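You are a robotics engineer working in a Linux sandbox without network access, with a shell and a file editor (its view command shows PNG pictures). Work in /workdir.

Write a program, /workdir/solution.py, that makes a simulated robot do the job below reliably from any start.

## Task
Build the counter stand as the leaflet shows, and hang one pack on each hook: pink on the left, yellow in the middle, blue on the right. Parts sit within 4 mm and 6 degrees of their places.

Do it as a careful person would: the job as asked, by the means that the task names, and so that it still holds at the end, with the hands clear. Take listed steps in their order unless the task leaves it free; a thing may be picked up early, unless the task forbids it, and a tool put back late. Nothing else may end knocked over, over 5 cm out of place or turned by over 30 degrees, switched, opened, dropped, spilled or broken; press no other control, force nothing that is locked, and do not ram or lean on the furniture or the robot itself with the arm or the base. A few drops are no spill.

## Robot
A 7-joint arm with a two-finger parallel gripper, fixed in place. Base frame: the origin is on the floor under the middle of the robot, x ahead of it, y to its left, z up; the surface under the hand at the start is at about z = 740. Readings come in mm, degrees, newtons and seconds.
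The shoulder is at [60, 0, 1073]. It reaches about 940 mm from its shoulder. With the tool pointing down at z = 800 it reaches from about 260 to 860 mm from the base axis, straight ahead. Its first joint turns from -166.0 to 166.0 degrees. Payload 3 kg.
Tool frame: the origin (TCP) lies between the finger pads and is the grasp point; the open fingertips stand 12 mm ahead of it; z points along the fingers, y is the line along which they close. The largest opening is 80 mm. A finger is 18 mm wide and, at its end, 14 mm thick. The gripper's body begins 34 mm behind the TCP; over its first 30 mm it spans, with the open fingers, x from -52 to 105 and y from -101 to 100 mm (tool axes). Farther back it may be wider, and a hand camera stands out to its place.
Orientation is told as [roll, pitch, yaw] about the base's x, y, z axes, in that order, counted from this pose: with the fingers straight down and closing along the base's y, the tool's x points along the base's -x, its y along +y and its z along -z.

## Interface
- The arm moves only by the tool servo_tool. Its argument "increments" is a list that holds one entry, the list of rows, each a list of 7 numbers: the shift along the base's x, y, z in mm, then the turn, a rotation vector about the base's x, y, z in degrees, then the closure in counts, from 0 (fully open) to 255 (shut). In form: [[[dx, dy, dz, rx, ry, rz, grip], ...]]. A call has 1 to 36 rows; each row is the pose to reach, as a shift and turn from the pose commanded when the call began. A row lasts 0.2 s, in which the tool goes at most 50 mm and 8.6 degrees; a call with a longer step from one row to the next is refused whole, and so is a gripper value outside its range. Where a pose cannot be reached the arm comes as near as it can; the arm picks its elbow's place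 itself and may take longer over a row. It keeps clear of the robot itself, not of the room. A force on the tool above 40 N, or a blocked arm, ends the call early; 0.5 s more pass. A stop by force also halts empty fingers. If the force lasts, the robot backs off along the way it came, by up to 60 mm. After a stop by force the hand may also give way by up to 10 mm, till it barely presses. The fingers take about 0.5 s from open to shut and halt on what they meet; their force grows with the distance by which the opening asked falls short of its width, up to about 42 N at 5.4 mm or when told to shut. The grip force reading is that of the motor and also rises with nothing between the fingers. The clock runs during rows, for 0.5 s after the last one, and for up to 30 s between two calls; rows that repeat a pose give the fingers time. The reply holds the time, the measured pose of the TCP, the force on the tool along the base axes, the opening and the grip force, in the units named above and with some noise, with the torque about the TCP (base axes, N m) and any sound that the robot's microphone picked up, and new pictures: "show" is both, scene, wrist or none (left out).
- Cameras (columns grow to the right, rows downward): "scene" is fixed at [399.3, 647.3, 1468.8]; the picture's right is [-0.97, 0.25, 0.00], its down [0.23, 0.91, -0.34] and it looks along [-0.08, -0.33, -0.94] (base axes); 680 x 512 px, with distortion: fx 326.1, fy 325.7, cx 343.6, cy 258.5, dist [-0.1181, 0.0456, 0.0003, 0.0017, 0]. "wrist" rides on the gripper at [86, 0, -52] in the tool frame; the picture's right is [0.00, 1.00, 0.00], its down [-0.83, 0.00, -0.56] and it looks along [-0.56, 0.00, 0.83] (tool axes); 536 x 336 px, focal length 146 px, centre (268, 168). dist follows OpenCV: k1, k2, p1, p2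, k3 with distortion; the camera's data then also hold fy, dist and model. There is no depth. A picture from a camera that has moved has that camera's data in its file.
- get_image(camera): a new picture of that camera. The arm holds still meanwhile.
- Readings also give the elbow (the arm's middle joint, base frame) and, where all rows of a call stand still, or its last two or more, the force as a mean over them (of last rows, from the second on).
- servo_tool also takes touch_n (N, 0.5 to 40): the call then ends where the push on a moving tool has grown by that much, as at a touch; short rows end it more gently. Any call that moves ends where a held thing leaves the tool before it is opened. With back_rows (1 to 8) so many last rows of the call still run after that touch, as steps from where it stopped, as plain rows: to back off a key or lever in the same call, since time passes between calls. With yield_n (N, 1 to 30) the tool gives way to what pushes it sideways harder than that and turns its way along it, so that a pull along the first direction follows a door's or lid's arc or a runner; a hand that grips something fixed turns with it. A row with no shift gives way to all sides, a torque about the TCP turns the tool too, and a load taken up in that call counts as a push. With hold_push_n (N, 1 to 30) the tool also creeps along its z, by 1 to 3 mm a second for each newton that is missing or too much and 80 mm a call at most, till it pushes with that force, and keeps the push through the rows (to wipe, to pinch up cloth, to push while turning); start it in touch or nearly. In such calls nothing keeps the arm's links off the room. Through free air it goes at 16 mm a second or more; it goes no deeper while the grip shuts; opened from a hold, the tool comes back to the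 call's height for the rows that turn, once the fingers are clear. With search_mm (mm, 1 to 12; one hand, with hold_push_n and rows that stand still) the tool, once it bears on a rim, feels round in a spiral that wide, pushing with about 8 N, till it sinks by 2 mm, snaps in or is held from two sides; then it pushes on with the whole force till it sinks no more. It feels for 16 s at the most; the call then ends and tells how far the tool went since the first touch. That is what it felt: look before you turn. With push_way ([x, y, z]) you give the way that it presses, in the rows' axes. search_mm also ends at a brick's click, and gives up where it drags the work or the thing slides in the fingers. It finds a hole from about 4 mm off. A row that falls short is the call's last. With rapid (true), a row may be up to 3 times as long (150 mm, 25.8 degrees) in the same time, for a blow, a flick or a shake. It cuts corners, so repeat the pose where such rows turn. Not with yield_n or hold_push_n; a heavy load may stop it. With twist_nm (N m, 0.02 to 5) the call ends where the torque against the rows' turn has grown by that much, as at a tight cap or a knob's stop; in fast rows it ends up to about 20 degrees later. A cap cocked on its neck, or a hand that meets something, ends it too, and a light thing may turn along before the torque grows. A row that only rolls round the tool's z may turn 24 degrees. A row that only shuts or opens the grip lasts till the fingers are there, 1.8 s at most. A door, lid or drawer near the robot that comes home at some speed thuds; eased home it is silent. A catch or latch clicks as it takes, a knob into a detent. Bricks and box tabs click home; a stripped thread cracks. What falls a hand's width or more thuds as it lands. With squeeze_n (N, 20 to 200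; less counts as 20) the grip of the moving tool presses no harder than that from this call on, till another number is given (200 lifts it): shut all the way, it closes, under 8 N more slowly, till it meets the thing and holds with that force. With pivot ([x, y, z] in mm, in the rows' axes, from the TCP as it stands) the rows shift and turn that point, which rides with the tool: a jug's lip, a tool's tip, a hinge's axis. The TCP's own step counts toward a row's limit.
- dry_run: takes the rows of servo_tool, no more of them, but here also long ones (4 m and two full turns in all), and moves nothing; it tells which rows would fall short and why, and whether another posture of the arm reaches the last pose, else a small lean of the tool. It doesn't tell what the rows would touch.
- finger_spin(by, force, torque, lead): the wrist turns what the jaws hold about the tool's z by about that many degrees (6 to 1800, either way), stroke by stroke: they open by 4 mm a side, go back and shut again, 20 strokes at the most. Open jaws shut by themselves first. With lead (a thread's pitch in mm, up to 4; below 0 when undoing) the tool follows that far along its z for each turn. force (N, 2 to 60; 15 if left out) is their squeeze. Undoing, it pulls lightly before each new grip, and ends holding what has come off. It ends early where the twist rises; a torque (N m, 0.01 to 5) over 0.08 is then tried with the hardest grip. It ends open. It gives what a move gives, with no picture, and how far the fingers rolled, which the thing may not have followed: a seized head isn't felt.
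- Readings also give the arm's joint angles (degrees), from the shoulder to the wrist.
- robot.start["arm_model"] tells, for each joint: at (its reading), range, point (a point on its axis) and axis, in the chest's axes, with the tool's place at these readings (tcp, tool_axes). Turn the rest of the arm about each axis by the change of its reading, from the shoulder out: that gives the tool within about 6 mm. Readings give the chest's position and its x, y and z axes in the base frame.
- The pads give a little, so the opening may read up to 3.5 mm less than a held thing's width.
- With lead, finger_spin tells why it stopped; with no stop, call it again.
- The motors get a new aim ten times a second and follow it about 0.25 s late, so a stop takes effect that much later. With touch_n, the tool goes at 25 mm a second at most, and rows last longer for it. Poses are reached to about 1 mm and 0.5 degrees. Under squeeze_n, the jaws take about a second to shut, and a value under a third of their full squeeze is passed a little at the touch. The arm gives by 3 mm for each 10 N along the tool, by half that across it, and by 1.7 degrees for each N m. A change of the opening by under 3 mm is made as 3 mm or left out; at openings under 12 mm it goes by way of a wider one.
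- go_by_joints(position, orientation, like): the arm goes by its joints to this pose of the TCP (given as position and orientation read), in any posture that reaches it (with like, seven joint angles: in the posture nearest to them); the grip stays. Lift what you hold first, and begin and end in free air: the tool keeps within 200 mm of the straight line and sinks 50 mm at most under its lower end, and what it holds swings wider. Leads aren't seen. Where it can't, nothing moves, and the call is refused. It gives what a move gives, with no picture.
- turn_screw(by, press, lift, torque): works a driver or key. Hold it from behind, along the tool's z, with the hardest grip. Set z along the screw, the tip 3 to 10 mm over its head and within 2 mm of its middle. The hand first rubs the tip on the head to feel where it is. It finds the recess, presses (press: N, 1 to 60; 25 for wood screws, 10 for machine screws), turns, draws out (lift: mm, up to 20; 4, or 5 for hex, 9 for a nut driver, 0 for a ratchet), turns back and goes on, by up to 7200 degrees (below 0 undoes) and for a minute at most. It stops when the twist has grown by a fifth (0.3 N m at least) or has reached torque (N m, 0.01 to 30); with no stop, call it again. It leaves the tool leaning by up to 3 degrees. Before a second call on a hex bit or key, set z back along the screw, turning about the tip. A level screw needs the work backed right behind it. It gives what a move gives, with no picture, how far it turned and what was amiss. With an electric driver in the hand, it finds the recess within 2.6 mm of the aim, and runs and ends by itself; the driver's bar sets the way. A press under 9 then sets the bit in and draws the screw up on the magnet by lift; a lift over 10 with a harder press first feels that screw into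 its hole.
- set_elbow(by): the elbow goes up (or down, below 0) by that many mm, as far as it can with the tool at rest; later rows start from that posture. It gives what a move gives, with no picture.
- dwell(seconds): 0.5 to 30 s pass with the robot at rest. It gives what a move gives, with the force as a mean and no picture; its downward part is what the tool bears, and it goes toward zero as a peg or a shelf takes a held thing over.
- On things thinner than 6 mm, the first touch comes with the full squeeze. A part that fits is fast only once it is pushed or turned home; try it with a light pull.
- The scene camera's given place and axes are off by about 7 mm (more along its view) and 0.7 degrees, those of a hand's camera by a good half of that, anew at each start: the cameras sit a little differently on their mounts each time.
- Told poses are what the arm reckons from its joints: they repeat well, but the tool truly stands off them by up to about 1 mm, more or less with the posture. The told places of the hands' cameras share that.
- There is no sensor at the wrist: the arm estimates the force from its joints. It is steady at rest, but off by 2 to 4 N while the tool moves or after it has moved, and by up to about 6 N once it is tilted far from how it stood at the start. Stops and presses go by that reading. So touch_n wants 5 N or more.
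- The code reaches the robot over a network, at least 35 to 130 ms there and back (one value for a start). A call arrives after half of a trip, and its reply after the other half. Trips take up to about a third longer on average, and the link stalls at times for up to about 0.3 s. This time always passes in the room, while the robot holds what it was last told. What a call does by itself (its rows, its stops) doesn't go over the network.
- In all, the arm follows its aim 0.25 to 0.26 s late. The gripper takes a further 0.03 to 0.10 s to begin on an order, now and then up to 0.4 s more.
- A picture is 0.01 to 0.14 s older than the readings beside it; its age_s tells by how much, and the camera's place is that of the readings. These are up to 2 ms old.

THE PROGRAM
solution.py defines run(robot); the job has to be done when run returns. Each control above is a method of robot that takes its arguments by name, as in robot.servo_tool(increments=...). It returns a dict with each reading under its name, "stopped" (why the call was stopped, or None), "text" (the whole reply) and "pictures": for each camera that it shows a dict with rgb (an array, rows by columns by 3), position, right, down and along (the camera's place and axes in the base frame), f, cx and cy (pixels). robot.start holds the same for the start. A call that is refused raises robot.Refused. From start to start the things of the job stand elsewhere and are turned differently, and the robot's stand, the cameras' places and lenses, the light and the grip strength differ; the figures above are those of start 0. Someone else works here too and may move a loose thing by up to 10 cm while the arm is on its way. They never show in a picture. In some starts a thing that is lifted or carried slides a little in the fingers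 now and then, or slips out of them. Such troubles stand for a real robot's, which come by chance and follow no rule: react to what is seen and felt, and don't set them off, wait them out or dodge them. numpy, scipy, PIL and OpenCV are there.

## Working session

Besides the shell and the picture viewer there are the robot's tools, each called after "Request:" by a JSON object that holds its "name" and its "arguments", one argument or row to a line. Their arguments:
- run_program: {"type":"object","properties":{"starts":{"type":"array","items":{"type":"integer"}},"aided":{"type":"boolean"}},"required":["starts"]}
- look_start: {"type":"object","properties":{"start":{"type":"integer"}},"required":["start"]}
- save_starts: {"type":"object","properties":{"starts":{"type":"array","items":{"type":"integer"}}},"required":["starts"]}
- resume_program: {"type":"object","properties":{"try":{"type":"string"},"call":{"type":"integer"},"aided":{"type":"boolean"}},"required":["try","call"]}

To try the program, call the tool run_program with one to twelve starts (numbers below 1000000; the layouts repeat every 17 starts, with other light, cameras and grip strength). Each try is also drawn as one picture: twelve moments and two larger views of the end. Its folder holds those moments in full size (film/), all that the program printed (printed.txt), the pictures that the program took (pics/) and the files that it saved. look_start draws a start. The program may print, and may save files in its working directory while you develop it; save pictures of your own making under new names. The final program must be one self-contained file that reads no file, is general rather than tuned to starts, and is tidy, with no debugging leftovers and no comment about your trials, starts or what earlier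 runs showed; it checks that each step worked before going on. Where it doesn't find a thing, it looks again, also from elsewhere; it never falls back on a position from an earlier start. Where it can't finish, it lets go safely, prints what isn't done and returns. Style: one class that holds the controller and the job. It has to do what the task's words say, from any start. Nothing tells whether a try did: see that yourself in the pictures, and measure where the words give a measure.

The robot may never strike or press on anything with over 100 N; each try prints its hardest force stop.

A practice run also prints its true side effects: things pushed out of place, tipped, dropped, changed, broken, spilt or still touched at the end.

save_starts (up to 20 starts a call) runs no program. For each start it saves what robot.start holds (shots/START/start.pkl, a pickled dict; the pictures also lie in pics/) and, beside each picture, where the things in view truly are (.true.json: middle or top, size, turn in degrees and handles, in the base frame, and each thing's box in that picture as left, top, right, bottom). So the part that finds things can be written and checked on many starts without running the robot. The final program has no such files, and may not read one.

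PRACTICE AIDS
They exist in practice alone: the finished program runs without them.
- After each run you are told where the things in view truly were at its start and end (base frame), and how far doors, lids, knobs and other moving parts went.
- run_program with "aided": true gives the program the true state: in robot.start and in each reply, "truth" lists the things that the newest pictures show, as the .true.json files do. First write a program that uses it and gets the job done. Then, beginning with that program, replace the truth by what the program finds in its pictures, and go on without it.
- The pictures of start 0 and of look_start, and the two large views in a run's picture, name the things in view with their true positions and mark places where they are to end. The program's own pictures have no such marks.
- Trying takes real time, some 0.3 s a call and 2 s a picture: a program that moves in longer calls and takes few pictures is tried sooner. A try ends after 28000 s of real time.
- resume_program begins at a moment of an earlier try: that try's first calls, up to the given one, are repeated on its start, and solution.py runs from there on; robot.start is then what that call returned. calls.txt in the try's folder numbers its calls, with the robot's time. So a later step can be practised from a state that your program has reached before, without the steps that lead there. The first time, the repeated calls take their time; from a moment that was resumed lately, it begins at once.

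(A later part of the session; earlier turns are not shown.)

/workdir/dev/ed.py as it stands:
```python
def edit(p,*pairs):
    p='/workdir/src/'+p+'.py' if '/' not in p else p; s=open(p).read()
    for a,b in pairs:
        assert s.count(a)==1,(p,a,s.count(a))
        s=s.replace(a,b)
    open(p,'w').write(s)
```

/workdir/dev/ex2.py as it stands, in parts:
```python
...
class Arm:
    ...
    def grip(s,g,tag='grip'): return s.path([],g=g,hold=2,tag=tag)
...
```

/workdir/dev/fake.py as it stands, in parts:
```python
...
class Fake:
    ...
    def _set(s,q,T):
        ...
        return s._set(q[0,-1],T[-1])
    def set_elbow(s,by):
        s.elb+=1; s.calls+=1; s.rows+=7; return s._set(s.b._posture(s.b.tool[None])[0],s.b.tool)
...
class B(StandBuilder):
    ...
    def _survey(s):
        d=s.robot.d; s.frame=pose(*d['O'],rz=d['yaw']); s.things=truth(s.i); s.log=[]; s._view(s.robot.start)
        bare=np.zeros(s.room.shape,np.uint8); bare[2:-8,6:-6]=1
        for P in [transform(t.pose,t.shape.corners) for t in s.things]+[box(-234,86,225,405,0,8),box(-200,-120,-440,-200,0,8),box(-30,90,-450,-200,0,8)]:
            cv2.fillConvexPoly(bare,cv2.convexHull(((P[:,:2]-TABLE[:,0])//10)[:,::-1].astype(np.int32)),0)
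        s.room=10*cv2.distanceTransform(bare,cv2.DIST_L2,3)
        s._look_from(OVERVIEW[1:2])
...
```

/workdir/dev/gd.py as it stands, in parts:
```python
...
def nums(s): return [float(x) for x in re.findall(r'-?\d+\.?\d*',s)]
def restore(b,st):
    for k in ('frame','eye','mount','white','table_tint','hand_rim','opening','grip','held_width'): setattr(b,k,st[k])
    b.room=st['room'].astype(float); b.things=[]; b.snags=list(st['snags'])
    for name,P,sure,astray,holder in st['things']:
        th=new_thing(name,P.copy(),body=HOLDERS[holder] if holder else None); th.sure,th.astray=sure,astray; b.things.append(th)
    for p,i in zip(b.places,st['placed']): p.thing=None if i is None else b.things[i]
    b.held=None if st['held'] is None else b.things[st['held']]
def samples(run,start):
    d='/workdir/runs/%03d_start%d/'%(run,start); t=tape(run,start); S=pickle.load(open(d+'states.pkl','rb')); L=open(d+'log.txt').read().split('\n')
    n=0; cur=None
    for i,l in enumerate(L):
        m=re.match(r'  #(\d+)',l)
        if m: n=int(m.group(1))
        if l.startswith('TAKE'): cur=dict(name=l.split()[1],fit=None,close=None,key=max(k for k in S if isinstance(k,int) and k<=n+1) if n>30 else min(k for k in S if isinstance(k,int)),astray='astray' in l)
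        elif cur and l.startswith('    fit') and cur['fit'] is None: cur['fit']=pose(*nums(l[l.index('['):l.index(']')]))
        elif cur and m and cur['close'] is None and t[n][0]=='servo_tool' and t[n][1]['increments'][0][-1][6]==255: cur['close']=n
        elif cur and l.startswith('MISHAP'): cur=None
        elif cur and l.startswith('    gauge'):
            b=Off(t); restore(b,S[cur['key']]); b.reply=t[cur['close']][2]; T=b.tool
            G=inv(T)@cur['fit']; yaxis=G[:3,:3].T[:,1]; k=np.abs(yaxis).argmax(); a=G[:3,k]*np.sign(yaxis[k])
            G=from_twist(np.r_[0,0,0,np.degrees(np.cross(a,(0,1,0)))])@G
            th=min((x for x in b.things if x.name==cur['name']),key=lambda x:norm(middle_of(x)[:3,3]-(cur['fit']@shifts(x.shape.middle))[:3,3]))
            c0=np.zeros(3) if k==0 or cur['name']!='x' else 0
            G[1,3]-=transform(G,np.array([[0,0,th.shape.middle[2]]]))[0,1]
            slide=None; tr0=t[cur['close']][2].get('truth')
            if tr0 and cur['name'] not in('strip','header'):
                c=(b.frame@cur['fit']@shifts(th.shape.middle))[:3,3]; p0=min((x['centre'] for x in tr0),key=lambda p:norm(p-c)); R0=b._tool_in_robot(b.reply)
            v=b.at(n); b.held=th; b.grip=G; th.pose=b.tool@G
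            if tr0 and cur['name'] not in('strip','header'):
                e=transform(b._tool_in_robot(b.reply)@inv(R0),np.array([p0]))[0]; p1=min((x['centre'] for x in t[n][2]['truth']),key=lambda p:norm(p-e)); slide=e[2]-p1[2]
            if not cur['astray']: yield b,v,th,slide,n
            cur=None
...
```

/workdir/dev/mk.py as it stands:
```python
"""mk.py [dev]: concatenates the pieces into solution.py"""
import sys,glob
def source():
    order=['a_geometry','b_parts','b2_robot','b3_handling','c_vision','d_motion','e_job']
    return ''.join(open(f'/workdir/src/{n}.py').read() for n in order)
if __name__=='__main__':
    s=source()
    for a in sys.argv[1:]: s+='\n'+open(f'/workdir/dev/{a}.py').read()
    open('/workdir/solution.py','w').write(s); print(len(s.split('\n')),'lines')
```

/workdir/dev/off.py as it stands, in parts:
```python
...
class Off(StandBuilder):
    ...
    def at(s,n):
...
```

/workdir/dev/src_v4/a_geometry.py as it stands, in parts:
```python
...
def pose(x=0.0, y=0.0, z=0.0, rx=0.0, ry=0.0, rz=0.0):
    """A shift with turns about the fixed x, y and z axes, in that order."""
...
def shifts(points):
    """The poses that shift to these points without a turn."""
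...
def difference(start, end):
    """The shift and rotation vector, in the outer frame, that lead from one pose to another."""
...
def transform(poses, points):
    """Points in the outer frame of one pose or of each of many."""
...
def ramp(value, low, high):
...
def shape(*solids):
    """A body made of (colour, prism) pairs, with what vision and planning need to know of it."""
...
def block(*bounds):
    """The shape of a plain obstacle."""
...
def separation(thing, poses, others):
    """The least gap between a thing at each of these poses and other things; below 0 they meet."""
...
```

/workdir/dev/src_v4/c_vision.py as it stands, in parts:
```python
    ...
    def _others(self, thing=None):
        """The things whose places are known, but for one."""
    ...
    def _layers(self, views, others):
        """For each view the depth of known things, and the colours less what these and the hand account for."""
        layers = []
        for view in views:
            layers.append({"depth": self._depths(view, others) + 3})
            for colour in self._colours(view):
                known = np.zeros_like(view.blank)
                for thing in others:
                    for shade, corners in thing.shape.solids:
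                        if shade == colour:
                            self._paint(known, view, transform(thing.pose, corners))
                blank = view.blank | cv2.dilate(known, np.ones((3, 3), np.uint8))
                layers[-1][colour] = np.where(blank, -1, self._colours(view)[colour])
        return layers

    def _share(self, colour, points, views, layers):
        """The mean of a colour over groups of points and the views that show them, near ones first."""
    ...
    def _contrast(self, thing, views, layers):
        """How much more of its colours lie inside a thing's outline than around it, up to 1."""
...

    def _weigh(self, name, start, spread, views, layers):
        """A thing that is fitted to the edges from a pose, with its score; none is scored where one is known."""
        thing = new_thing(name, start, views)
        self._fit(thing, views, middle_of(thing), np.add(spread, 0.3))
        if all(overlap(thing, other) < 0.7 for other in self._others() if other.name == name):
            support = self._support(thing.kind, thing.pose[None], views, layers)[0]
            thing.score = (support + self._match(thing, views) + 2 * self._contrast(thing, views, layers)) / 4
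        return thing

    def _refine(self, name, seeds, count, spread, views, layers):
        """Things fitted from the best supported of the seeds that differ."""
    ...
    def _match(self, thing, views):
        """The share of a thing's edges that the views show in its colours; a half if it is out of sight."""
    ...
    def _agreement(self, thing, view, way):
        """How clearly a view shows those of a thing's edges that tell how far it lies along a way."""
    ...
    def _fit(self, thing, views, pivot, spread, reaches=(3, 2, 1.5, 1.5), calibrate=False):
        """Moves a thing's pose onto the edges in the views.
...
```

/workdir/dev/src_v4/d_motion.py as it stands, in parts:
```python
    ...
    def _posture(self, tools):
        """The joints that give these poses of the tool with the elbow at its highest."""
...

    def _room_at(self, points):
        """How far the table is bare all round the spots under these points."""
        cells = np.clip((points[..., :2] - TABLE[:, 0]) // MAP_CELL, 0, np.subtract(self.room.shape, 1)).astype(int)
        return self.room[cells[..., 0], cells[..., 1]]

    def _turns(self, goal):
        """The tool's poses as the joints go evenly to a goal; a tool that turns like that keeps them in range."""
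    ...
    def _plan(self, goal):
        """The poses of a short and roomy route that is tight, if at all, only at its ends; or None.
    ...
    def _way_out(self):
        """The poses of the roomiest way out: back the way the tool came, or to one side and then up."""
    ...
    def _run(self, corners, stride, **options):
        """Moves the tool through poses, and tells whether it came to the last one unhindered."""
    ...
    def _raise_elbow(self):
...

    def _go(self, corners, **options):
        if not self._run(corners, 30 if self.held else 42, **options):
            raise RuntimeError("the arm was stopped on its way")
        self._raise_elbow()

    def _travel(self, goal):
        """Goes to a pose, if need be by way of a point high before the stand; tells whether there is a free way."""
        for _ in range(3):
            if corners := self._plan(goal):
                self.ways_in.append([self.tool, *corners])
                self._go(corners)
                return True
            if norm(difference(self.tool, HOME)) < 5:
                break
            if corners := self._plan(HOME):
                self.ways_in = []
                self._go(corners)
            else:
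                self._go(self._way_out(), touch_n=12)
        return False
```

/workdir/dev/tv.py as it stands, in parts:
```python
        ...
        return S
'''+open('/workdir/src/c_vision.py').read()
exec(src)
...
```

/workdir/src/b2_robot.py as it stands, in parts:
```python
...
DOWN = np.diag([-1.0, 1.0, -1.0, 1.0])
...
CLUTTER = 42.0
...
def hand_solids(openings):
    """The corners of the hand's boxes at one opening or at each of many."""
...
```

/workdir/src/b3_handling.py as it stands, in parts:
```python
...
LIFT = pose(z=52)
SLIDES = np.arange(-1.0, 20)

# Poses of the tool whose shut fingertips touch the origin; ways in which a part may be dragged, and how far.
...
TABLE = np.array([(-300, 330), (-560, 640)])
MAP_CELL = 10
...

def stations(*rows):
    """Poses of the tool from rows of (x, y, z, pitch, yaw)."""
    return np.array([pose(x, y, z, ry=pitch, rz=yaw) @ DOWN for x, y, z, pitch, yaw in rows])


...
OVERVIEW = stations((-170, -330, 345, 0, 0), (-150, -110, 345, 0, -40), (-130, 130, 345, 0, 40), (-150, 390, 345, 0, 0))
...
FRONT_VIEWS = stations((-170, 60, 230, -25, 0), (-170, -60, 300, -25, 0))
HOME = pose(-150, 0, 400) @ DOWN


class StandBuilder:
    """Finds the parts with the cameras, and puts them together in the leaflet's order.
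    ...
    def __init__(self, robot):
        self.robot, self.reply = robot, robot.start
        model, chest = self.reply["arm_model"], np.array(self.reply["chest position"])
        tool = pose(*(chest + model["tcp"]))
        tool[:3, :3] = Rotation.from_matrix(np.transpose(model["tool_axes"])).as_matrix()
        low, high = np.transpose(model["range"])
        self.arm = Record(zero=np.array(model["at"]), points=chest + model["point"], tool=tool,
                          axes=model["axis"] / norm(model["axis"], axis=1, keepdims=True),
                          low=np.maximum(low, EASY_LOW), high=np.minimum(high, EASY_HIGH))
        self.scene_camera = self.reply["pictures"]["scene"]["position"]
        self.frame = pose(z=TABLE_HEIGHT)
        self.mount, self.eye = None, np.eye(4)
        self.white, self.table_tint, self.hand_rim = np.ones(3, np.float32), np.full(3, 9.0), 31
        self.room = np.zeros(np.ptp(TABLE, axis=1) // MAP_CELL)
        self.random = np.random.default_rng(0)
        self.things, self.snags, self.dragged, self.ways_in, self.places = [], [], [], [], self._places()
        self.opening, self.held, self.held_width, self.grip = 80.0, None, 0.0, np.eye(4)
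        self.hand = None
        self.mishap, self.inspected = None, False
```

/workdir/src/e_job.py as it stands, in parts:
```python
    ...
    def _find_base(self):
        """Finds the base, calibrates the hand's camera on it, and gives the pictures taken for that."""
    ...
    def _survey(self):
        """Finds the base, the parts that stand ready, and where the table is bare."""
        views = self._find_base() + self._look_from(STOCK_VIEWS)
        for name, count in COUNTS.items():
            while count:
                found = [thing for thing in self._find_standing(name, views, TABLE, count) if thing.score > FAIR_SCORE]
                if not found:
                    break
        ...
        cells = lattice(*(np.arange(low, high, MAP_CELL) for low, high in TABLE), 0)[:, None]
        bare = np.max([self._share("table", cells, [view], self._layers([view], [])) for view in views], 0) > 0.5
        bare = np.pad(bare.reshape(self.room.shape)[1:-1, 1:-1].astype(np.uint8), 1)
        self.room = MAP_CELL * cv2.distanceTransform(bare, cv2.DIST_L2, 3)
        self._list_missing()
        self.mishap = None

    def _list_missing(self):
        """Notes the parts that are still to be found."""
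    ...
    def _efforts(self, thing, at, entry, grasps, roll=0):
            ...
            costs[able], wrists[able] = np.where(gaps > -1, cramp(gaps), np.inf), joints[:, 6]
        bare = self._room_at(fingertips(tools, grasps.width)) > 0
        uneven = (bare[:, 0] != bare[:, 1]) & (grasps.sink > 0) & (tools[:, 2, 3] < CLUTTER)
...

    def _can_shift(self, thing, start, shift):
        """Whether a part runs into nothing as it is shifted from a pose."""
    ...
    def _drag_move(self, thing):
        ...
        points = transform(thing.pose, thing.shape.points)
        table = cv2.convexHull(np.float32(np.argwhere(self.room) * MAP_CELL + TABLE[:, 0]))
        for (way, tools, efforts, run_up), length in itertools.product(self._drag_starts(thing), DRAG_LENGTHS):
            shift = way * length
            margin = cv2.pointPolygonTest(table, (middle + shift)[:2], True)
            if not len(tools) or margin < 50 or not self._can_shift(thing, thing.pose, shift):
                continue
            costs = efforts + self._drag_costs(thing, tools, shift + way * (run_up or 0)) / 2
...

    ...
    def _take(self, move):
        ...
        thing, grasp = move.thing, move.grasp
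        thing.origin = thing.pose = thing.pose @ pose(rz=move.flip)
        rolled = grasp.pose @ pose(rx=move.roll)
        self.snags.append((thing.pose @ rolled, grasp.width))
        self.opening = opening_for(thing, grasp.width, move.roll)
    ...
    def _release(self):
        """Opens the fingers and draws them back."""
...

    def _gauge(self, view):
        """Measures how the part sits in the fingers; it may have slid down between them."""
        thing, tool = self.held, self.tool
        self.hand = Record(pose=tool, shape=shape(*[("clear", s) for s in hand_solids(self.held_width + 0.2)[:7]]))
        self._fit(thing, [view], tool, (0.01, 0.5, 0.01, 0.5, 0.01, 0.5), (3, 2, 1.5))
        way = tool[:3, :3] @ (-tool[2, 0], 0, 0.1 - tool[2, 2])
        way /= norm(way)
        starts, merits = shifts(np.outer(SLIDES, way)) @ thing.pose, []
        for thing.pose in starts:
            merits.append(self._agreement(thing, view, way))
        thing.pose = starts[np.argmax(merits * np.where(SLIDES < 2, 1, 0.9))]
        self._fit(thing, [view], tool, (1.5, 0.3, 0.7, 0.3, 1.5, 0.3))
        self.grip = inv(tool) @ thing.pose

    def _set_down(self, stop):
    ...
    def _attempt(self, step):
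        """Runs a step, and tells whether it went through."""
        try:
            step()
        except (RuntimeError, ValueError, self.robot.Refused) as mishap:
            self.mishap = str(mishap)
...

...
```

View /workdir/v/a.png

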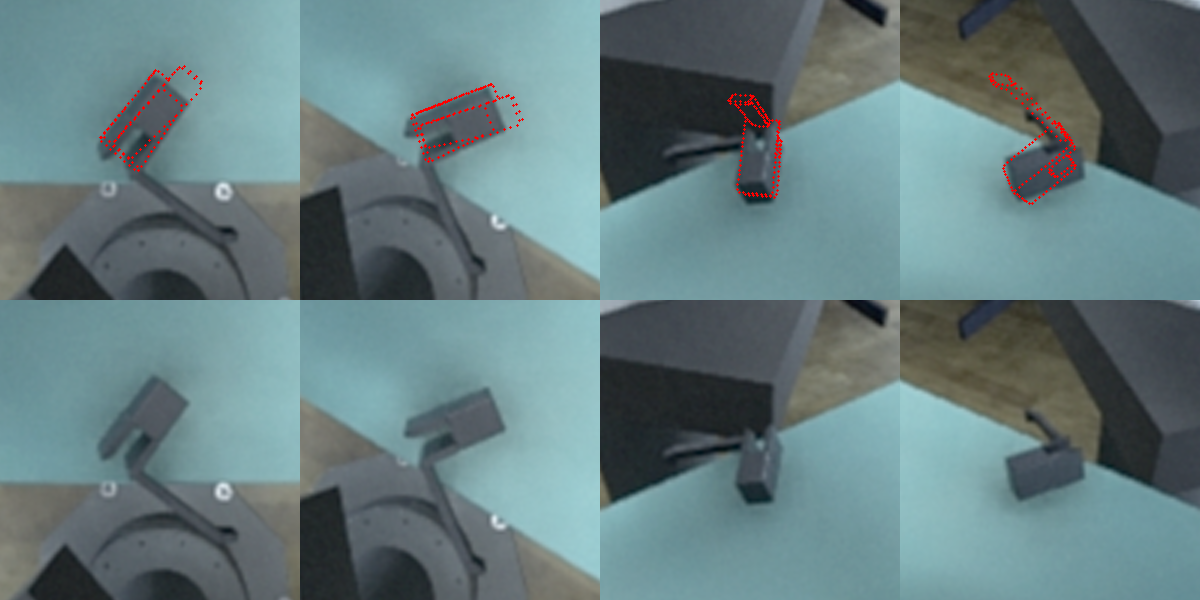

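```bash
cd /workdir/dev; rm -rf src_v5; cp -r ../src src_v5; ./py <<'E'
from ed import edit
edit('b3_handling',
("SLIDES = np.arange(-1.0, 20)\n","SLIDES = np.arange(-1.0, 36)\nSWINGS = [pose(), *(pose(rx=roll) for roll in (-2.5, 2.5, -5, 5, -8, 8)), *(pose(ry=pitch) for pitch in (-6, 6, -14, 14))]\n"),
("HOME = pose(-150, 0, 400) @ DOWN\n","HOME = pose(-150, 0, 400) @ DOWN\nALOFT = pose(-170, 0, 500) @ DOWN\nTWISTED = 80\n"),
("        self.room = np.zeros(np.ptp(TABLE, axis=1) // MAP_CELL)\n","        self.room = np.zeros(np.ptp(TABLE, axis=1) // MAP_CELL)\n        self.margin = np.ones_like(self.room)\n"),
)
edit('e_job',
('''    def _gauge(self, view):
        """Measures how the part sits in the fingers; it may have slid down between them."""
        thing, tool = self.held, self.tool
        self.hand = Record(pose=tool, shape=shape(*[("clear", s) for s in hand_solids(self.held_width + 0.2)[:7]]))
        self._fit(thing, [view], tool, (0.01, 0.5, 0.01, 0.5, 0.01, 0.5), (3, 2, 1.5))
        way = tool[:3, :3] @ (-tool[2, 0], 0, 0.1 - tool[2, 2])
        way /= norm(way)
        starts, merits = shifts(np.outer(SLIDES, way)) @ thing.pose, []
        for thing.pose in starts:
            merits.append(self._agreement(thing, view, way))
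        thing.pose = starts[np.argmax(merits * np.where(SLIDES < 2, 1, 0.9))]
        self._fit(thing, [view], tool, (1.5, 0.3, 0.7, 0.3, 1.5, 0.3))
        self.grip = inv(tool) @ thing.pose
''','''    def _fit_slide(self, thing, view):
        """Fits the held part to a view; it may have slid down as far as the pads still touch it."""
        tool = self.tool
        self._fit(thing, [view], tool, (0.01, 0.5, 0.01, 0.5, 0.01, 0.5), (3, 2, 1.5))
        way = tool[:3, :3] @ (-tool[2, 0], 0, 0.1 - tool[2, 2])
        way /= norm(way)
        starts, merits = shifts(np.outer(SLIDES, way)) @ thing.pose, []
        pads = Record(pose=tool, shape=block(-11, 11, -self.held_width / 2, self.held_width / 2, -8, 14))
        touched = separation(thing, starts, [pads]) < 0
        for thing.pose in starts:
            merits.append(self._agreement(thing, view, way))
        thing.pose = starts[np.argmax(merits * np.where(SLIDES < 2, 1, 0.9 * touched))]
        self._fit(thing, [view], tool, (1.5, 0.3, 0.7, 0.3, 1.5, 0.3))

    def _gauge(self, view):
        """Measures how the part sits in the fingers; if it does not show as expected, it may have swung."""
        thing, tool, best = self.held, self.tool, -1
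        self.hand = Record(pose=tool, shape=shape(*[("clear", s) for s in hand_solids(self.held_width + 0.2)[:7]]))
        for thing.pose in tool @ SWINGS @ self.grip:
            self._fit_slide(thing, view)
            match = self._match(thing, [view]) + 0.15 * (best < 0)
            if match > best:
                best, self.grip = match, inv(tool) @ thing.pose
            if best > 0.75:
                break
        thing.pose = tool @ self.grip
'''),
('''        thing.origin = thing.pose
        self._release()
''','''        thing.origin = stop
        self._release()
'''),
('''        self.room = MAP_CELL * cv2.distanceTransform(bare, cv2.DIST_L2, 3)
''','''        top = cv2.fillConvexPoly(bare.copy(), cv2.convexHull(cv2.findNonZero(bare)), 1)
        self.room, self.margin = (MAP_CELL * cv2.distanceTransform(area, cv2.DIST_L2, 3) for area in (bare, top))
'''),
('''        table = cv2.convexHull(np.float32(np.argwhere(self.room) * MAP_CELL + TABLE[:, 0]))
''',''),
('''            margin = cv2.pointPolygonTest(table, (middle + shift)[:2], True)
            if not len(tools) or margin < 50 or not self._can_shift(thing, thing.pose, shift):
''','''            if not len(tools) or on_map(self.margin, middle + shift) < 55 or not self._can_shift(thing, thing.pose, shift):
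'''),
)
edit('c_vision',
('''            thing.score = (support + self._match(thing, views) + 2 * self._contrast(thing, views, layers)) / 4
        return thing
''','''            thing.score = (support + self._match(thing, views) + 2 * self._contrast(thing, views, layers)) / 4
            thing.score -= 0.2 * ramp(self._hover(thing), 6, 16)
        return thing
'''),
('''    def _weigh(self, name''','''    def _hover(self, thing):
        """How far a thing is from all that could bear it."""
        points = transform(thing.pose, thing.shape.points)
        heights = (points[:, 2] - CLUTTER * (on_map(self.room, points) == 0))[on_map(self.margin, points) > 0]
        gaps = [cKDTree(transform(other.pose, other.shape.points)).query(points)[0].min() for other in self._others()]
        return min([np.inf, *heights, *gaps])

    def _weigh(self, name'''),
)
edit('d_motion',
('''    def _room_at(self, points):
        """How far the table is bare all round the spots under these points."""
        cells = np.clip((points[..., :2] - TABLE[:, 0]) // MAP_CELL, 0, np.subtract(self.room.shape, 1)).astype(int)
        return self.room[cells[..., 0], cells[..., 1]]

''',''),
('''    def _go(self, corners, **options):
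        if not self._run(corners, 30 if self.held else 42, **options):
            raise RuntimeError("the arm was stopped on its way")
        self._raise_elbow()
''','''    def _go(self, corners, **options):
        """Moves through free air, and tells whether the arm could reach every pose."""
        reached = self._run(corners, 30 if self.held else 42, **options)
        if self.reply["stopped"]:
            raise RuntimeError("the arm was stopped on its way")
        self._raise_elbow()
        return reached

    def _untwist(self):
        """Brings the shoulder's joints back to their plain posture, high over all things."""
        self._go(self._plan(ALOFT) or self._way_out(), touch_n=12 if self.tool[2, 3] < HOME[2, 3] else 30)
        if self.tool[2, 3] > HOME[2, 3]:
            place = self.frame @ ALOFT @ DOWN
            self.reply = self.robot.go_by_joints(
                position=place[:3, 3].tolist(), like=self._posture(ALOFT[None])[0].tolist(),
                orientation=Rotation.from_matrix(place[:3, :3]).as_euler("xyz", degrees=True).tolist())
'''),
('''        for _ in range(3):
            if corners := self._plan(goal):
                self.ways_in.append([self.tool, *corners])
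                self._go(corners)
                return True
            if norm(difference(self.tool, HOME)) < 5:
                break
            if corners := self._plan(HOME):
''','''        for _ in range(3):
            if abs(self.reply["joint angles"][2]) > TWISTED and not self.held:
                self._attempt(self._untwist)
            if corners := self._plan(goal):
                self.ways_in.append([self.tool, *corners])
                if self._go(corners):
                    return True
            if norm(difference(self.tool, HOME)) < 5:
                break
            if corners := self._plan(HOME):
'''),
)
import re
for n in ('d_motion','e_job'):
    p='/workdir/src/%s.py'%n; s=open(p).read(); s=s.replace('self._room_at(','on_map(self.room, '); open(p,'w').write(s)
edit('b3_handling',('''def stations(*rows):''','''def on_map(values, points):
    """What a map of the table holds for the spots under these points."""
    cells = np.clip((points[..., :2] - TABLE[:, 0]) // MAP_CELL, 0, np.subtract(values.shape, 1)).astype(int)
    return values[cells[..., 0], cells[..., 1]]


def stations(*rows):'''))
E
grep -n "_room_at" *.py | head; grep -n "on_map" ../src/*.py | cut -c1-170; cat mc.py | head -30
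```

```text
../src/b3_handling.py:161:def on_map(values, points):
../src/c_vision.py:217:        heights = (points[:, 2] - CLUTTER * (on_map(self.room, points) == 0))[on_map(self.margin, points) > 0]
../src/d_motion.py:139:                    risks = 0.5 + ramp(on_map(self.room, spots), 50, 10) + 3 * ramp(spots[:, 0] - TABLE[0, 0], 110, 40)
../src/e_job.py:190:        bare = on_map(self.room, fingertips(tools, grasps.width)) > 0
../src/e_job.py:237:            room = np.minimum(on_map(self.room, points), taken.query(points, distance_upper_bound=50)[0]).min(1)
../src/e_job.py:323:            if not len(tools) or on_map(self.margin, middle + shift) < 55 or not self._can_shift(thing, thing.pose, shift):
../src/e_job.py:332:            rooms = on_map(self.room, points + np.linspace((0, 0, 0), shift, 8)[:, None])
../src/e_job.py:349:            if on_map(self.room, transform(thing.pose, thing.shape.points)).min() >= MAP_CELL:
"""mc.py make N SEED: drops along the nominal carries -> /tmp/drops_SEED.pkl"""
from fake import *
import phys, warnings; warnings.simplefilter('ignore')
def clutter():
    B=[(-234,84,222,400,0,8),(-207,-116,-440,-200,0,8),(-30,10,-448,-200,0,8),(38,88,-360,-222,0,8)]
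    B+=[(x-9,x+9,y+s*g-2,y+s*g+2,8,20) for x in(-172,24) for y,g in((240,6.5),(287,6.5),(335,4),(385,4)) for s in(1,-1)]
    return [new_thing('clutter',np.eye(4),body=block(*b)) for b in B]
CL=clutter()
def snap(b): return dict(things=[(t.name,t.pose.copy(),next((n for n in HOLDERS if HOLDERS[n] is t.shape),None),t.astray) for t in b.things],placed=[next((k for k,t in enumerate(b.things) if t is p.thing),None) for p in b.places],held=next(k for k,t in enumerate(b.things) if t is b.held),reply=b.reply)
def load(i,st):
    b=make(i); b._survey(); b.things=[]
    for n,P,h,a in st['things']: b.things.append(new_thing(n,P.copy(),body=HOLDERS[h] if h else None)); b.things[-1].astray=a
    for p,k in zip(b.places,st['placed']): p.thing=None if k is None else b.things[k]
    b.reply=b.robot.r=st['reply']; return b,b.things[st['held']]
def carries(i):
    b=make(i); out=[]; servo=b._servo
    def spy(poses,**o):
        held=b.held; T0=b.tool; servo(poses,**o)
        if held and len(poses)>3 and (not out or out[-1][0] is not held or 'touch_n' not in o):
            if not out or out[-1][0] is not held: out.append((held,[]))
            st=snap(b); prev=T0
            for T in poses: out[-1][1].append((st,T@b.grip,(T-prev)[:3,3]*(1 if 'touch_n' in o else 5),2 if 'touch_n' in o else 1)); prev=T
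    b._servo=spy; b.build(); return [c for _,c in out]
if __name__=='__main__':
    rng=np.random.default_rng(int(sys.argv[2])); out=[]
    for i in rng.choice([0,1,3,4,7,10,5,2,12,15],int(sys.argv[1]),replace=False):
        for c in carries(int(i)):
            for _ in range(2):
                w=np.array([x[3] for x in c],float); st,P,v,_=c[rng.choice(len(c),p=w/w.sum())]
                b,t=load(int(i),st); t.pose=P; t0=time.time()
```

```bash
cd /workdir/dev; ./py <<'E'
from ed import edit
edit('e_job',
('''        bare = np.max([self._share("table", cells, [view], self._layers([view], [])) for view in views], 0) > 0.5
        bare = np.pad(bare.reshape(self.room.shape)[1:-1, 1:-1].astype(np.uint8), 1)
        top = cv2.fillConvexPoly(bare.copy(), cv2.convexHull(cv2.findNonZero(bare)), 1)
        self.room, self.margin = (MAP_CELL * cv2.distanceTransform(area, cv2.DIST_L2, 3) for area in (bare, top))
        self._list_missing()
        self.mishap = None
''','''        shares = np.max([self._share("table", cells, [view], self._layers([view], [])) for view in views], 0)
        self._map_table(shares.reshape(self.room.shape) > 0.5)
        self._list_missing()
        self.mishap = None

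    def _map_table(self, bare):
        """Notes for each spot how far the table is bare all round it, and how far off its edge is."""
        bare = np.pad(bare[1:-1, 1:-1].astype(np.uint8), 1)
        if bare.any():
            top = cv2.fillConvexPoly(bare.copy(), cv2.convexHull(cv2.findNonZero(bare)), 1)
            self.room, self.margin = (MAP_CELL * cv2.distanceTransform(area, cv2.DIST_L2, 3) for area in (bare, top))
'''),
('''            if not len(tools) or on_map(self.margin, middle + shift) < 55 or not self._can_shift(thing, thing.pose, shift):
''','''            margin = on_map(self.margin, middle + shift)
            if not len(tools) or margin < 55 or not self._can_shift(thing, thing.pose, shift):
'''))
edit('d_motion',
('''    def _untwist(self):
        """Brings the shoulder's joints back to their plain posture, high over all things."""
        self._go(self._plan(ALOFT) or self._way_out(), touch_n=12 if self.tool[2, 3] < HOME[2, 3] else 30)
''','''    def _withdraw(self, goal):
        """Goes to a pose high before the stand, or at least out of a tight spot."""
        if corners := self._plan(goal):
            self.ways_in = []
            self._go(corners)
        else:
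            self._go(self._way_out(), touch_n=12)

    def _untwist(self):
        """Brings the shoulder's joints back to their plain posture, high over all things."""
        self._withdraw(ALOFT)
'''),
('''            if corners := self._plan(HOME):
                self.ways_in = []
                self._go(corners)
            else:
                self._go(self._way_out(), touch_n=12)
        return False''','''            self._withdraw(HOME)
        return False'''),
("3 * ramp(spots[:, 0] - TABLE[0, 0], 110, 40)","3 * ramp(spots[:, 0] - TABLE[0, 0], 110, 40)"),
)
edit('/workdir/dev/gd.py',("b.room=st['room'].astype(float); ","b._map_table(st['room']>0); "))
edit('/workdir/dev/fake.py',("s.room=10*cv2.distanceTransform(bare,cv2.DIST_L2,3)","s._map_table(bare)"),
("    def set_elbow(s,by):","    def go_by_joints(s,position,orientation,like):\n        s.b.log.append('UNTWIST'); return s._set(np.array(like),inv(s.b.frame)@pose(*position,*orientation)@DOWN)\n    def set_elbow(s,by):"))
E
cat > gt.py <<'E'
"""gt.py run:start ...: first gauges again, against the truth"""
from gd import *
import warnings; warnings.simplefilter('ignore')
for a in sys.argv[1:]:
    run,start=map(int,a.split(':')); out=[]; t0=time.time()
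    for b,v,th,slide,n in samples(run,start):
        P=th.pose.copy(); b._gauge(v); T=b.tool
        d=difference(inv(T)@P,b.grip); m=transform(b.grip@inv(inv(T)@P),np.zeros((1,3)))[0]; s=P[2,3]-th.pose[2,3]; M=b._match(th,[v])
        if abs(s)>1.8 or slide is not None and abs(slide)>1.8 or norm(d[3:])>1.5: out.append('#%d %s %.2f est %.1f true %s rot %s'%(n,th.name,M,s,slide and '%.1f'%slide,d[3:]))
    print(a,'%.0fs'%(time.time()-t0),*out,sep='\n   ',flush=True)
E
export OMP_NUM_THREADS=1; ls ../runs | grep -E '^0(15|16|22|20)' | tr '\n' ' '; (python3 gt.py 22:16 15:2 15:5 15:6 15:7 16:0 > /tmp/h1.txt 2>&1 & python3 gt.py 15:8 15:9 15:13 15:14 16:12 22:3 22:10 > /tmp/h2.txt 2>&1; wait); cat /tmp/h1.txt /tmp/h2.txt
```

```text
015_start13 015_start14 015_start2 015_start5 015_start6 015_start7 015_start8 015_start9 016_start0 016_start1 016_start10 016_start11 016_start12 016_start15 016_start16 016_start2 016_start3 016_start4 016_start5 016_start7 020_start0 020_start15 020_start16 020_start2 020_start5 020_start9 022_start0 022_start10 022_start16 022_start3 022_start6 022_start8 Traceback (most recent call last):
  File "/workdir/dev/gt.py", line 7, in <module>
    P=th.pose.copy(); b._gauge(v); T=b.tool
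                      ~~~~~~~~^^^
  File "<string>", line 1760, in _gauge
  File "<string>", line 1748, in _fit_slide
  File "<string>", line 171, in block
  File "<string>", line 164, in shape
    raise ZeroDivisionError(
        "Weights sum to zero, can't be normalized")
ZeroDivisionError: Weights sum to zero, can't be normalized
Traceback (most recent call last):
  File "/workdir/dev/gt.py", line 7, in <module>
    P=th.pose.copy(); b._gauge(v); T=b.tool
                      ~~~~~~~~^^^
  File "<string>", line 1760, in _gauge
  File "<string>", line 1748, in _fit_slide
  File "<string>", line 171, in block
  File "<string>", line 164, in shape
ZeroDivisionError: Weights sum to zero, can't be normalized
```

```bash
cd /workdir/dev; ./py <<'E'
from ed import edit
edit('/workdir/dev/gd.py',("astray='astray' in l)","astray='astray' in l,w=float(l.split(' w ')[1].split()[0]))"),("v=b.at(n); b.held=th;","v=b.at(n); b.held_width=cur['w']; b.held=th;"))
E
export OMP_NUM_THREADS=1; (python3 gt.py 22:16 15:2 15:5 15:6 15:7 16:0 > /tmp/h1.txt 2>&1 & python3 gt.py 15:8 15:9 15:13 15:14 16:12 22:3 22:10 > /tmp/h2.txt 2>&1; wait); cat /tmp/h1.txt /tmp/h2.txt
```

```text
22:16
   1s
   #64 upright 0.88 est 24.3 true 23.5 rot [ 4.  -0.4 -1. ]
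15:2
   2s
   #161 pink 0.76 est 1.4 true 0.4 rot [ 0.2 -1.8 -0.2]
15:5
   2s
   #243 hook 0.81 est -1.1 true 0.1 rot [ 0.2  1.7 -0. ]
   #306 yellow 0.61 est -0.8 true 3.3 rot [-0.1 -0.8  0. ]
15:6
   3s
   #430 pink 0.75 est 3.3 true 4.1 rot [-0.  -0.7  0.2]
15:7
   2s
   #74 bar 0.95 est 2.9 true 1.6 rot [ 0.   0.  -0.1]
16:0
   2s
   #613 yellow 0.63 est 1.1 true 4.6 rot [ 0.1 -0.3  0.2]
15:8
   3s
   #84 bar 0.86 est 3.7 true 2.6 rot [-0.5 -0.  -0.1]
   #233 hook 0.74 est -0.6 true 0.2 rot [-0.4  1.5  0.1]
   #281 blue 0.74 est 2.4 true 1.4 rot [ 0.3 -1.6  0.2]
15:9
   2s
   #239 hook 0.76 est -1.2 true -0.0 rot [0.2 1.8 0. ]
   #386 hook 0.80 est -1.7 true -0.1 rot [ 0.   1.7 -0.4]
15:13
   2s
   #485 hook 0.90 est -0.9 true -0.7 rot [-0.1  1.6 -0.1]
15:14
   2s
   #321 hook 0.83 est -1.9 true 0.6 rot [ 0.3  1.3 -0.3]
   #336 hook 0.76 est -1.7 true 0.5 rot [ 0.1  1.5 -0.5]
16:12
   2s
22:3
   3s
22:10
   2s
```

```bash
cd /workdir/dev; export OMP_NUM_THREADS=1; (timeout 250 python3 srch.py 22:16 upright > /tmp/h1.txt 2>&1 & timeout 250 python3 srch.py 22:10 hook > /tmp/h2.txt 2>&1; wait); cut -c1-190 /tmp/h1.txt | head -24; cut -c1-190 /tmp/h2.txt | head -32
cat > x2.py <<'E'
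class Twist(Logged):
    def build(s):
        s._find_base()
        for like,goal in (([160,46,-123,138,39,76,-69],OVERVIEW[2]),([150,-50,-160,67,8,67,-94],OVERVIEW[0]),([-100,40,120,130,-30,70,0],OVERVIEW[1])):
            s._travel(goal); r=s.reply
            try: s.reply=s.robot.go_by_joints(position=r['position'],orientation=r['orientation'],like=like)
            except s.robot.Refused as e: print('refused',e); continue
            print('wound',s.reply['joint angles'],s.reply['clock'])
            print(s._travel(OVERVIEW[3]),s.mishap,s.reply['joint angles'],s.reply['clock'])
Builder=Twist
E
python3 mk.py log x2
```

```text
22:16 117 upright old 0.49 [-210, 11, 315, 180, 0, 59] new 0.51 [-210, 12, 0, 0, 0, 60] | err [-0.1 -0.4 -0.9] tilt 0 2nd 0.14 2s
22:16 125 upright old 0.48 [-211, 12, 1, 0, 1, 61] new 0.41 [-208, 20, 8, 3, 0, 5] | err [ 0.1 -7.6 -9.3] tilt 0 2nd 0.11 2s
22:16 133 upright old 0.37 [-210, 11, -1, 0, 1, 63] new 0.38 [-211, 12, -1, 0, 0, 69] | err [-0.2 -1.3 -0.1] tilt 0 2nd 0.24 2s
22:16 149 upright old 0.57 [-166, 57, 254, -148, 0, 135] new 0.55 [-208, 15, 286, 176, 0, -44] | err [ 7.  -5.6 -3.3] tilt 0 2nd 0.30 2s
22:16 166 upright old 0.56 [-208, 16, 21, 0, 0, 68] new 0.58 [-214, 14, 1, 1, 0, 106] | err [-2.9 -1.9 -2.6] tilt 0 2nd 0.13 2s
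22:16 182 upright old 0.51 [-216, 9, 21, -1, 0, 143] new 0.49 [-211, 14, 0, 0, 0, -53] | err [  1.6 -12.   -1.7] tilt 0 2nd 0.23 2s
Traceback (most recent call last):
  File "/workdir/dev/srch.py", line 23, in <module>
    b=state(run,start,key); vs=[b.at(n) for n in ph]; t=time.time()
                                ~~~~^^^
  File "/workdir/dev/off.py", line 8, in at
    s.reply=next(s.t[k][2] for k in range(n,-1,-1) if 'position' in s.t[k][2]); return s._view(unpack(s.t[n][2]))
                                                                                       ~~~~~~~^^^^^^^^^^^^^^^^^^^
  File "<string>", line 649, in _view
KeyError: 'wrist'
22:10 108 hook old 0.79 [-152, -164, 9, 90, -1, -17] new 0.79 [-152, -164, 9, 90, -1, -17] | err [-0.2 -0.1 -0.1] tilt 90 2nd 0.32 2s
22:10 143 hook old 0.72 [-280, -185, 8, 90, 0, -145] new 0.72 [-280, -185, 8, 89, 0, -145] | err [-0.5  0.2 -0. ] tilt 90 2nd 0.30 2s
22:10 185 hook old 0.82 [4, -144, 307, 90, 0, -89] new 0.68 [4, -144, 307, 90, 0, -89] | err [-0.1  0.4 -0.1] tilt 90 2nd 0.40 2s
22:10 340 hook old 0.78 [-117, -183, 17, 0, 0, 2] new 0.78 [-117, -183, 17, 0, 0, 2] | err [-0.6  0.2 -0.3] tilt 0 2nd 0.17 2s
22:10 390 hook old 0.45 [-273, -22, 13, 161, 82, -2] new 0.48 [-272, -20, 16, -176, 68, -178] | err [-31.9  -2.1 -23. ] tilt 0 2nd 0.32 2s
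22:10 398 hook old 0.47 [-277, -16, 22, 127, 9, 89] new 0.46 [-294, 71, 20, -14, 17, 91]  2nd 0.45 2s
22:10 406 hook old 0.41 [-272, -19, 14, -144, 71, 67] new 0.43 [-268, -13, 18, -176, 21, 106] | err [-32.3  16.3  -9.8] tilt 0 2nd 0.29 2s
22:10 422 hook old 0.54 [-267, -20, 17, 0, 0, 4] new 0.43 [-269, -17, 22, -161, 19, 96] | err [-27.3  21.5 -12.9] tilt 0 2nd 0.34 2s
22:10 430 hook old 0.65 [-266, -20, 17, 0, 0, 5] new 0.65 [-266, -20, 17, 0, 0, 5] | err [-0.3  0.3 -0.6] tilt 0 2nd 0.31 2s
22:10 453 hook old 0.52 [15, 45, 153, 120, 68, -70] new 0.47 [-24, 61, 147, -148, 1, 180] | err [-43.7  25.3 -25.9] tilt 7 2nd 0.45 2s
22:10 462 hook old 0.43 [-68, -53, 240, -32, 0, -98] new 0.45 [-73, -35, 243, 165, -4, 166] | err [  4.2 -44.2   4.8] tilt 4 2nd 0.38 2s
22:10 470 hook old 0.49 [-271, -20, 20, -178, -26, 0] new 0.47 [-281, -20, 22, -142, 65, -145] | err [-22.2  -7.9 -28.3] tilt 0 2nd 0.41 2s
22:10 479 hook old 0.49 [138, 147, 15, -99, 80, 92] new 0.49 [138, 145, 19, -86, 80, 112]  2nd 0.42 2s
22:10 491 hook old 0.54 [-128, -5, 90, 100, 18, -133] new 0.39 [196, 92, 225, -5, -20, -131]  2nd 0.30 1s
22:10 499 hook old 0.46 [8, 6, 267, -65, -27, -23] new 0.47 [21, 38, 233, 169, -19, -50] | err [-48.3  27.8  21.3] tilt 4 2nd 0.34 1s
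22:10 509 hook old 0.55 [-291, -21, 18, 15, 47, -166] new 0.60 [-288, -22, 13, 8, 63, -172] | err [-16.8  -1.6 -19.8] tilt 0 2nd 0.47 2s
22:10 524 hook old 0.57 [-253, -136, 67, -99, -61, 12] new 0.56 [-274, -123, 36, 66, 36, 140]  2nd 0.43 1s
22:10 532 hook old 0.66 [-267, -19, 17, 0, 0, 4] new 0.66 [-267, -19, 17, 0, 0, 4] | err [0.1 0.1 0.1] tilt 0 2nd 0.55 2s
22:10 540 hook old 0.58 [175, 159, 37, 56, 61, 69] new 0.60 [161, 145, 54, 26, -18, 15]  2nd 0.52 1s
22:10 548 hook old 0.44 [125, 603, 34, -151, -31, -108] new 0.27 [93, 221, 18, -14, 0, -3]  2nd 0.22 1s
22:10 567 hook old 0.56 [180, 159, 45, 10, -16, 6] new 0.54 [161, 145, 53, -158, -63, -18]  2nd 0.51 1s
22:10 575 hook old 0.43 [-104, 76, 123, -157, -13, 108] new 0.49 [-211, 101, 55, -73, 15, -142]  2nd 0.24 2s
22:10 586 hook old 0.51 [-270, -20, 35, -21, -20, -76] new 0.47 [-283, -21, 26, 70, 61, -128] | err [-17.6 -11.1 -31.9] tilt 0 2nd 0.39 2s
22:10 604 hook old 0.56 [-298, 15, 29, -19, -12, 50] new 0.49 [-305, 19, 32, 12, -16, 135] | err [ -6.1 -22.6  -7.8] tilt 0 2nd 0.44 2s
22:10 612 hook old 0.61 [-299, -259, 34, -172, 10, -88] new 0.49 [-299, -73, 11, 33, 86, 114] | err [  4.9  52.1 -20. ] tilt 0 2nd 0.45 2s
22:10 620 hook old 0.65 [-267, -20, 17, 0, 0, 4] new 0.65 [-267, -20, 17, 0, 0, 5] | err [ 0.2  0.4 -0.2] tilt 0 2nd 0.47 2s
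22:10 636 hook old 0.67 [207, 157, 26, -77, -12, -159] new 0.67 [168, 93, 44, -80, -13, -141]  2nd 0.62 1s
22:10 645 hook old 0.27 [89, 228, 14, -82, 0, -1] new 0.29 [98, -208, 25, -7, -11, 15]  2nd 0.29 1s
22:10 656 hook old 0.37 [-293, -266, 16, -178, -30, 93] new 0.18 [-293, -271, 12, -3, -4, -92]  2nd 0.15 1s
2056 lines
```

Request:
{"name": "run_program", "arguments": {
  "starts": [6],
  "aided": true
}}

```text
start 6: the program ran to its end; ended at 83 s after 36 calls; force stops 0; side effects: none; picture: runs/023_start6/film.png
truly, at the start (base frame, mm): stand upright middle [742.0, 176.0, 890.0], turned -45.0 degrees; stand upright middle [799.0, 120.0, 890.0], turned -45.0 degrees; notched bar middle [292.0, 436.0, 759.0], turned 44.0 degrees; display hook middle [657.0, 127.0, 781.0], turned -45.0 degrees; hair clip pack middle [617.0, -48.0, 794.0], turned -45.0 degrees; display hook middle [685.0, 98.0, 781.0], turned -45.0 degrees; hair band pack middle [673.0, -105.0, 794.0], turned -45.0 degrees; display hook middle [714.0, 70.0, 781.0], turned -45.0 degrees; hair pin pack middle [560.0, 8.0, 794.0], turned -45.0 degrees; notched bar middle [178.0, 674.0, 751.0], turned -138.0 degrees; display hook middle [742.0, 42.0, 781.0], turned -45.0 degrees; hair clip pack middle [714.0, -64.0, 794.0], turned -45.0 degrees; display hook middle [770.0, 13.0, 781.0], turned -45.0 degrees; hair band pack middle [601.0, 49.0, 794.0], turned -45.0 degrees; display hook middle [798.0, -15.0, 781.0], turned -45.0 degrees; hair pin pack middle [658.0, -7.0, 794.0], turned -45.0 degrees
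truly, at the end (base frame, mm): stand upright middle [742.0, 176.0, 890.0], turned -45.0 degrees; stand upright middle [799.0, 120.0, 890.0], turned -45.0 degrees; notched bar middle [292.0, 436.0, 759.0], turned 44.0 degrees; display hook middle [657.0, 127.0, 781.0], turned -45.0 degrees; hair clip pack middle [617.0, -48.0, 794.0], turned -45.0 degrees; display hook middle [685.0, 98.0, 781.0], turned -45.0 degrees; hair band pack middle [673.0, -105.0, 794.0], turned -45.0 degrees; display hook middle [714.0, 70.0, 781.0], turned -45.0 degrees; hair pin pack middle [560.0, 8.0, 794.0], turned -45.0 degrees; notched bar middle [178.0, 674.0, 751.0], turned -138.0 degrees; display hook middle [742.0, 42.0, 781.0], turned -45.0 degrees; hair clip pack middle [714.0, -64.0, 794.0], turned -45.0 degrees; display hook middle [770.0, 13.0, 781.0], turned -45.0 degrees; hair band pack middle [601.0, 49.0, 794.0], turned -45.0 degrees; display hook middle [798.0, -15.0, 781.0], turned -45.0 degrees; hair pin pack middle [658.0, -7.0, 794.0], turned -45.0 degrees
refused it found no way there; nothing moved
wound [105.0, -16.7, -103.4, 110.2, -17.7, 66.5, -37.1] 44.3
True None [39.2, -13.9, 38.7, 128.5, 9.7, 62.8, 27.5] 59.0
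wound [-101.7, 30.9, 124.7, 133.1, -26.9, 68.4, 33.0] 66.8
True None [38.7, -14.2, 39.2, 128.6, 9.9, 62.6, 27.1] 83.0
real 48 cpu 7 calls 36
```

```bash
cd /workdir/dev; ./py <<'E'
from ed import edit
edit('c_vision',('''                        if shade == colour:
''','''                        if shade == colour or (thing.name, colour) == ("leaflet", "dark"):
'''))
edit('d_motion',('''        if self.tool[2, 3] > HOME[2, 3]:
            place = self.frame @ ALOFT @ DOWN
            self.reply = self.robot.go_by_joints(
                position=place[:3, 3].tolist(), like=self._posture(ALOFT[None])[0].tolist(),
                orientation=Rotation.from_matrix(place[:3, :3]).as_euler("xyz", degrees=True).tolist())
''','''        place, joints = self.frame @ ALOFT @ DOWN, self.reply["joint angles"]
        angles = Rotation.from_matrix(place[:3, :3]).as_euler("xyz", degrees=True)
        stages = np.linspace(joints, self._posture(ALOFT[None])[0], 2 + int(abs(joints[2]) / 50))
        for stage in stages[1:] if self.tool[2, 3] > HOME[2, 3] else ():
            self.reply = self.robot.go_by_joints(position=place[:3, 3].tolist(), orientation=angles.tolist(),
                                                 like=stage.tolist())
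'''))
edit('e_job',("except (RuntimeError, ValueError, self.robot.Refused)","except (RuntimeError, ValueError, IndexError, self.robot.Refused)"))
from st import *
import glob
for f in sorted(glob.glob('/workdir/runs/01[5-9]*/log.txt')+glob.glob('/workdir/runs/02*/log.txt')):
    d=None; out=[]
    for l in open(f):
        if l.startswith('DROP hook'): d=nums(l[l.index('['):])[:3]
        if d and l.startswith(('FOUND hook','NOTFOUND hook')):
            p=nums(l[l.index('['):])[:3]
            if d[2]>110: out.append('%s>%s'%(np.round(d).astype(int).tolist(),np.round(np.subtract(p,d)[:2]).astype(int).tolist() if l[0]=='F' else '?'))
            d=None
    if out: print(f.split('/')[-2].replace('start',''),' '.join(out).replace(', ',','))
E
cat > x2.py <<'E'
class Twist(Logged):
    def build(s):
        s._find_base()
        for like,goal in (([160,46,-123,138,39,76,-69],OVERVIEW[2]),([150,-50,-160,67,8,67,-94],OVERVIEW[0]),([-140,40,150,130,-30,70,0],OVERVIEW[1]),([160,46,-123,138,39,76,-69],OVERVIEW[1])):
            s._travel(goal); r=s.reply
            for st in np.linspace(r['joint angles'],like,6)[1:]:
                try: s.reply=s.robot.go_by_joints(position=r['position'],orientation=r['orientation'],like=st.tolist())
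                except s.robot.Refused as e: print('refused',e)
            print('wound',s.reply['joint angles'],s.reply['clock'])
            print(s._travel(OVERVIEW[3]),s.mishap,s.reply['joint angles'],s.reply['clock']); s.mishap=None
Builder=Twist
E
python3 mk.py log x2
```

```text
016_12 [-115,-231,286]>[36,44] [-49,-385,169]>[-2,37]
016_15 [-114,-172,285]>[-63,16] [-96,63,259]>[-103,126]
016_5 [-89,85,165]>[-46,-41]
018_10 [-140,86,166]>[-44,-23]
019_1 [-115,-306,284]>[16,1]
019_13 [-118,-17,201]>[298,123]
019_15 [-64,-84,164]>[35,-7] [-65,-1,164]>[56,26]
019_16 [-64,-85,164]>[48,-29] [-165,-147,165]>[-1,-39]
019_2 [-42,-385,168]>[1,-1]
019_7 [-62,-305,163]>[17,-20] [-165,-385,165]>[4,30]
020_0 [-165,-265,165]>[2,-9]
020_15 [-165,-178,165]>[-14,11] [-115,-266,286]>[-5,-129]
020_16 [-10,-306,138]>[-86,6] [-165,-259,164]>[10,-4] [-27,-153,345]>[12,-31] [-165,0,164]>[3,-43]
020_5 [-63,-306,193]>[12,-22]
020_9 [-115,-28,287]>[-76,17]
022_0 [-11,-265,161]>[-45,-37] [-50,-225,171]>[-9,-28] [-70,-253,126]>[-17,-6]
022_10 [-166,-112,165]>[14,-52] [-110,-135,348]>[-170,-50] [-115,-180,287]>[-2,-3] [-115,0,287]>[-151,-19]
022_16 [-65,-86,164]>[1,8] [-64,-78,183]>[-1,0]
022_3 [-14,-85,173]>[-44,8] [-114,-115,284]>[-146,-10] [-50,-265,170]>[9,-1]
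022_6 [-114,-118,285]>[-65,29] [-115,-254,287]>[52,16] [-92,-238,235]>[32,4]
022_8 [-115,86,285]>[-147,-41] [3,146,389]>[105,-64] [-54,0,219]>[129,58] [-64,1,229]>[93,2]
2058 lines
```

Request:
{"name": "run_program", "arguments": {
  "starts": [6],
  "aided": true
}}

```text
start 6: the program ran to its end; ended at 140 s after 67 calls; force stops 0; side effects: none; picture: runs/024_start6/film.png
truly, at the start (base frame, mm): stand upright middle [742.0, 176.0, 890.0], turned -45.0 degrees; stand upright middle [799.0, 120.0, 890.0], turned -45.0 degrees; notched bar middle [292.0, 436.0, 759.0], turned 44.0 degrees; display hook middle [657.0, 127.0, 781.0], turned -45.0 degrees; hair clip pack middle [617.0, -48.0, 794.0], turned -45.0 degrees; display hook middle [685.0, 98.0, 781.0], turned -45.0 degrees; hair band pack middle [673.0, -105.0, 794.0], turned -45.0 degrees; display hook middle [714.0, 70.0, 781.0], turned -45.0 degrees; hair pin pack middle [560.0, 8.0, 794.0], turned -45.0 degrees; notched bar middle [178.0, 674.0, 751.0], turned -138.0 degrees; display hook middle [742.0, 42.0, 781.0], turned -45.0 degrees; hair clip pack middle [714.0, -64.0, 794.0], turned -45.0 degrees; display hook middle [770.0, 13.0, 781.0], turned -45.0 degrees; hair band pack middle [601.0, 49.0, 794.0], turned -45.0 degrees; display hook middle [798.0, -15.0, 781.0], turned -45.0 degrees; hair pin pack middle [658.0, -7.0, 794.0], turned -45.0 degrees
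truly, at the end (base frame, mm): stand upright middle [742.0, 176.0, 890.0], turned -45.0 degrees; stand upright middle [799.0, 120.0, 890.0], turned -45.0 degrees; notched bar middle [292.0, 436.0, 759.0], turned 44.0 degrees; display hook middle [657.0, 127.0, 781.0], turned -45.0 degrees; hair clip pack middle [617.0, -48.0, 794.0], turned -45.0 degrees; display hook middle [685.0, 98.0, 781.0], turned -45.0 degrees; hair band pack middle [673.0, -105.0, 794.0], turned -45.0 degrees; display hook middle [714.0, 70.0, 781.0], turned -45.0 degrees; hair pin pack middle [560.0, 8.0, 794.0], turned -45.0 degrees; notched bar middle [178.0, 674.0, 751.0], turned -138.0 degrees; display hook middle [742.0, 42.0, 781.0], turned -45.0 degrees; hair clip pack middle [714.0, -64.0, 794.0], turned -45.0 degrees; display hook middle [770.0, 13.0, 781.0], turned -45.0 degrees; hair band pack middle [601.0, 49.0, 794.0], turned -45.0 degrees; display hook middle [798.0, -15.0, 781.0], turned -45.0 degrees; hair pin pack middle [658.0, -7.0, 794.0], turned -45.0 degrees
refused it found no way there; nothing moved
refused it found no way there; nothing moved
wound [88.3, -29.0, -36.3, 139.9, -18.6, 65.4, -21.1] 40.5
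True None [94.2, -11.0, -13.5, 128.4, -2.8, 62.4, 37.4] 43.4
wound [119.8, -8.9, -121.5, 110.2, -8.0, 65.4, -43.6] 56.5
True None [39.1, -13.6, 38.8, 128.2, 9.8, 63.1, 27.8] 76.0
wound [-125.2, 20.8, 144.4, 134.2, -13.6, 63.6, 22.0] 87.4
True None [38.9, -13.9, 39.0, 128.3, 9.9, 62.9, 27.6] 108.2
wound [120.0, 45.8, -116.0, 131.7, 41.0, 76.5, -21.4] 119.6
True None [39.9, -13.6, 38.1, 128.3, 9.4, 62.8, 27.9] 140.2
real 65 cpu 7 calls 66
```

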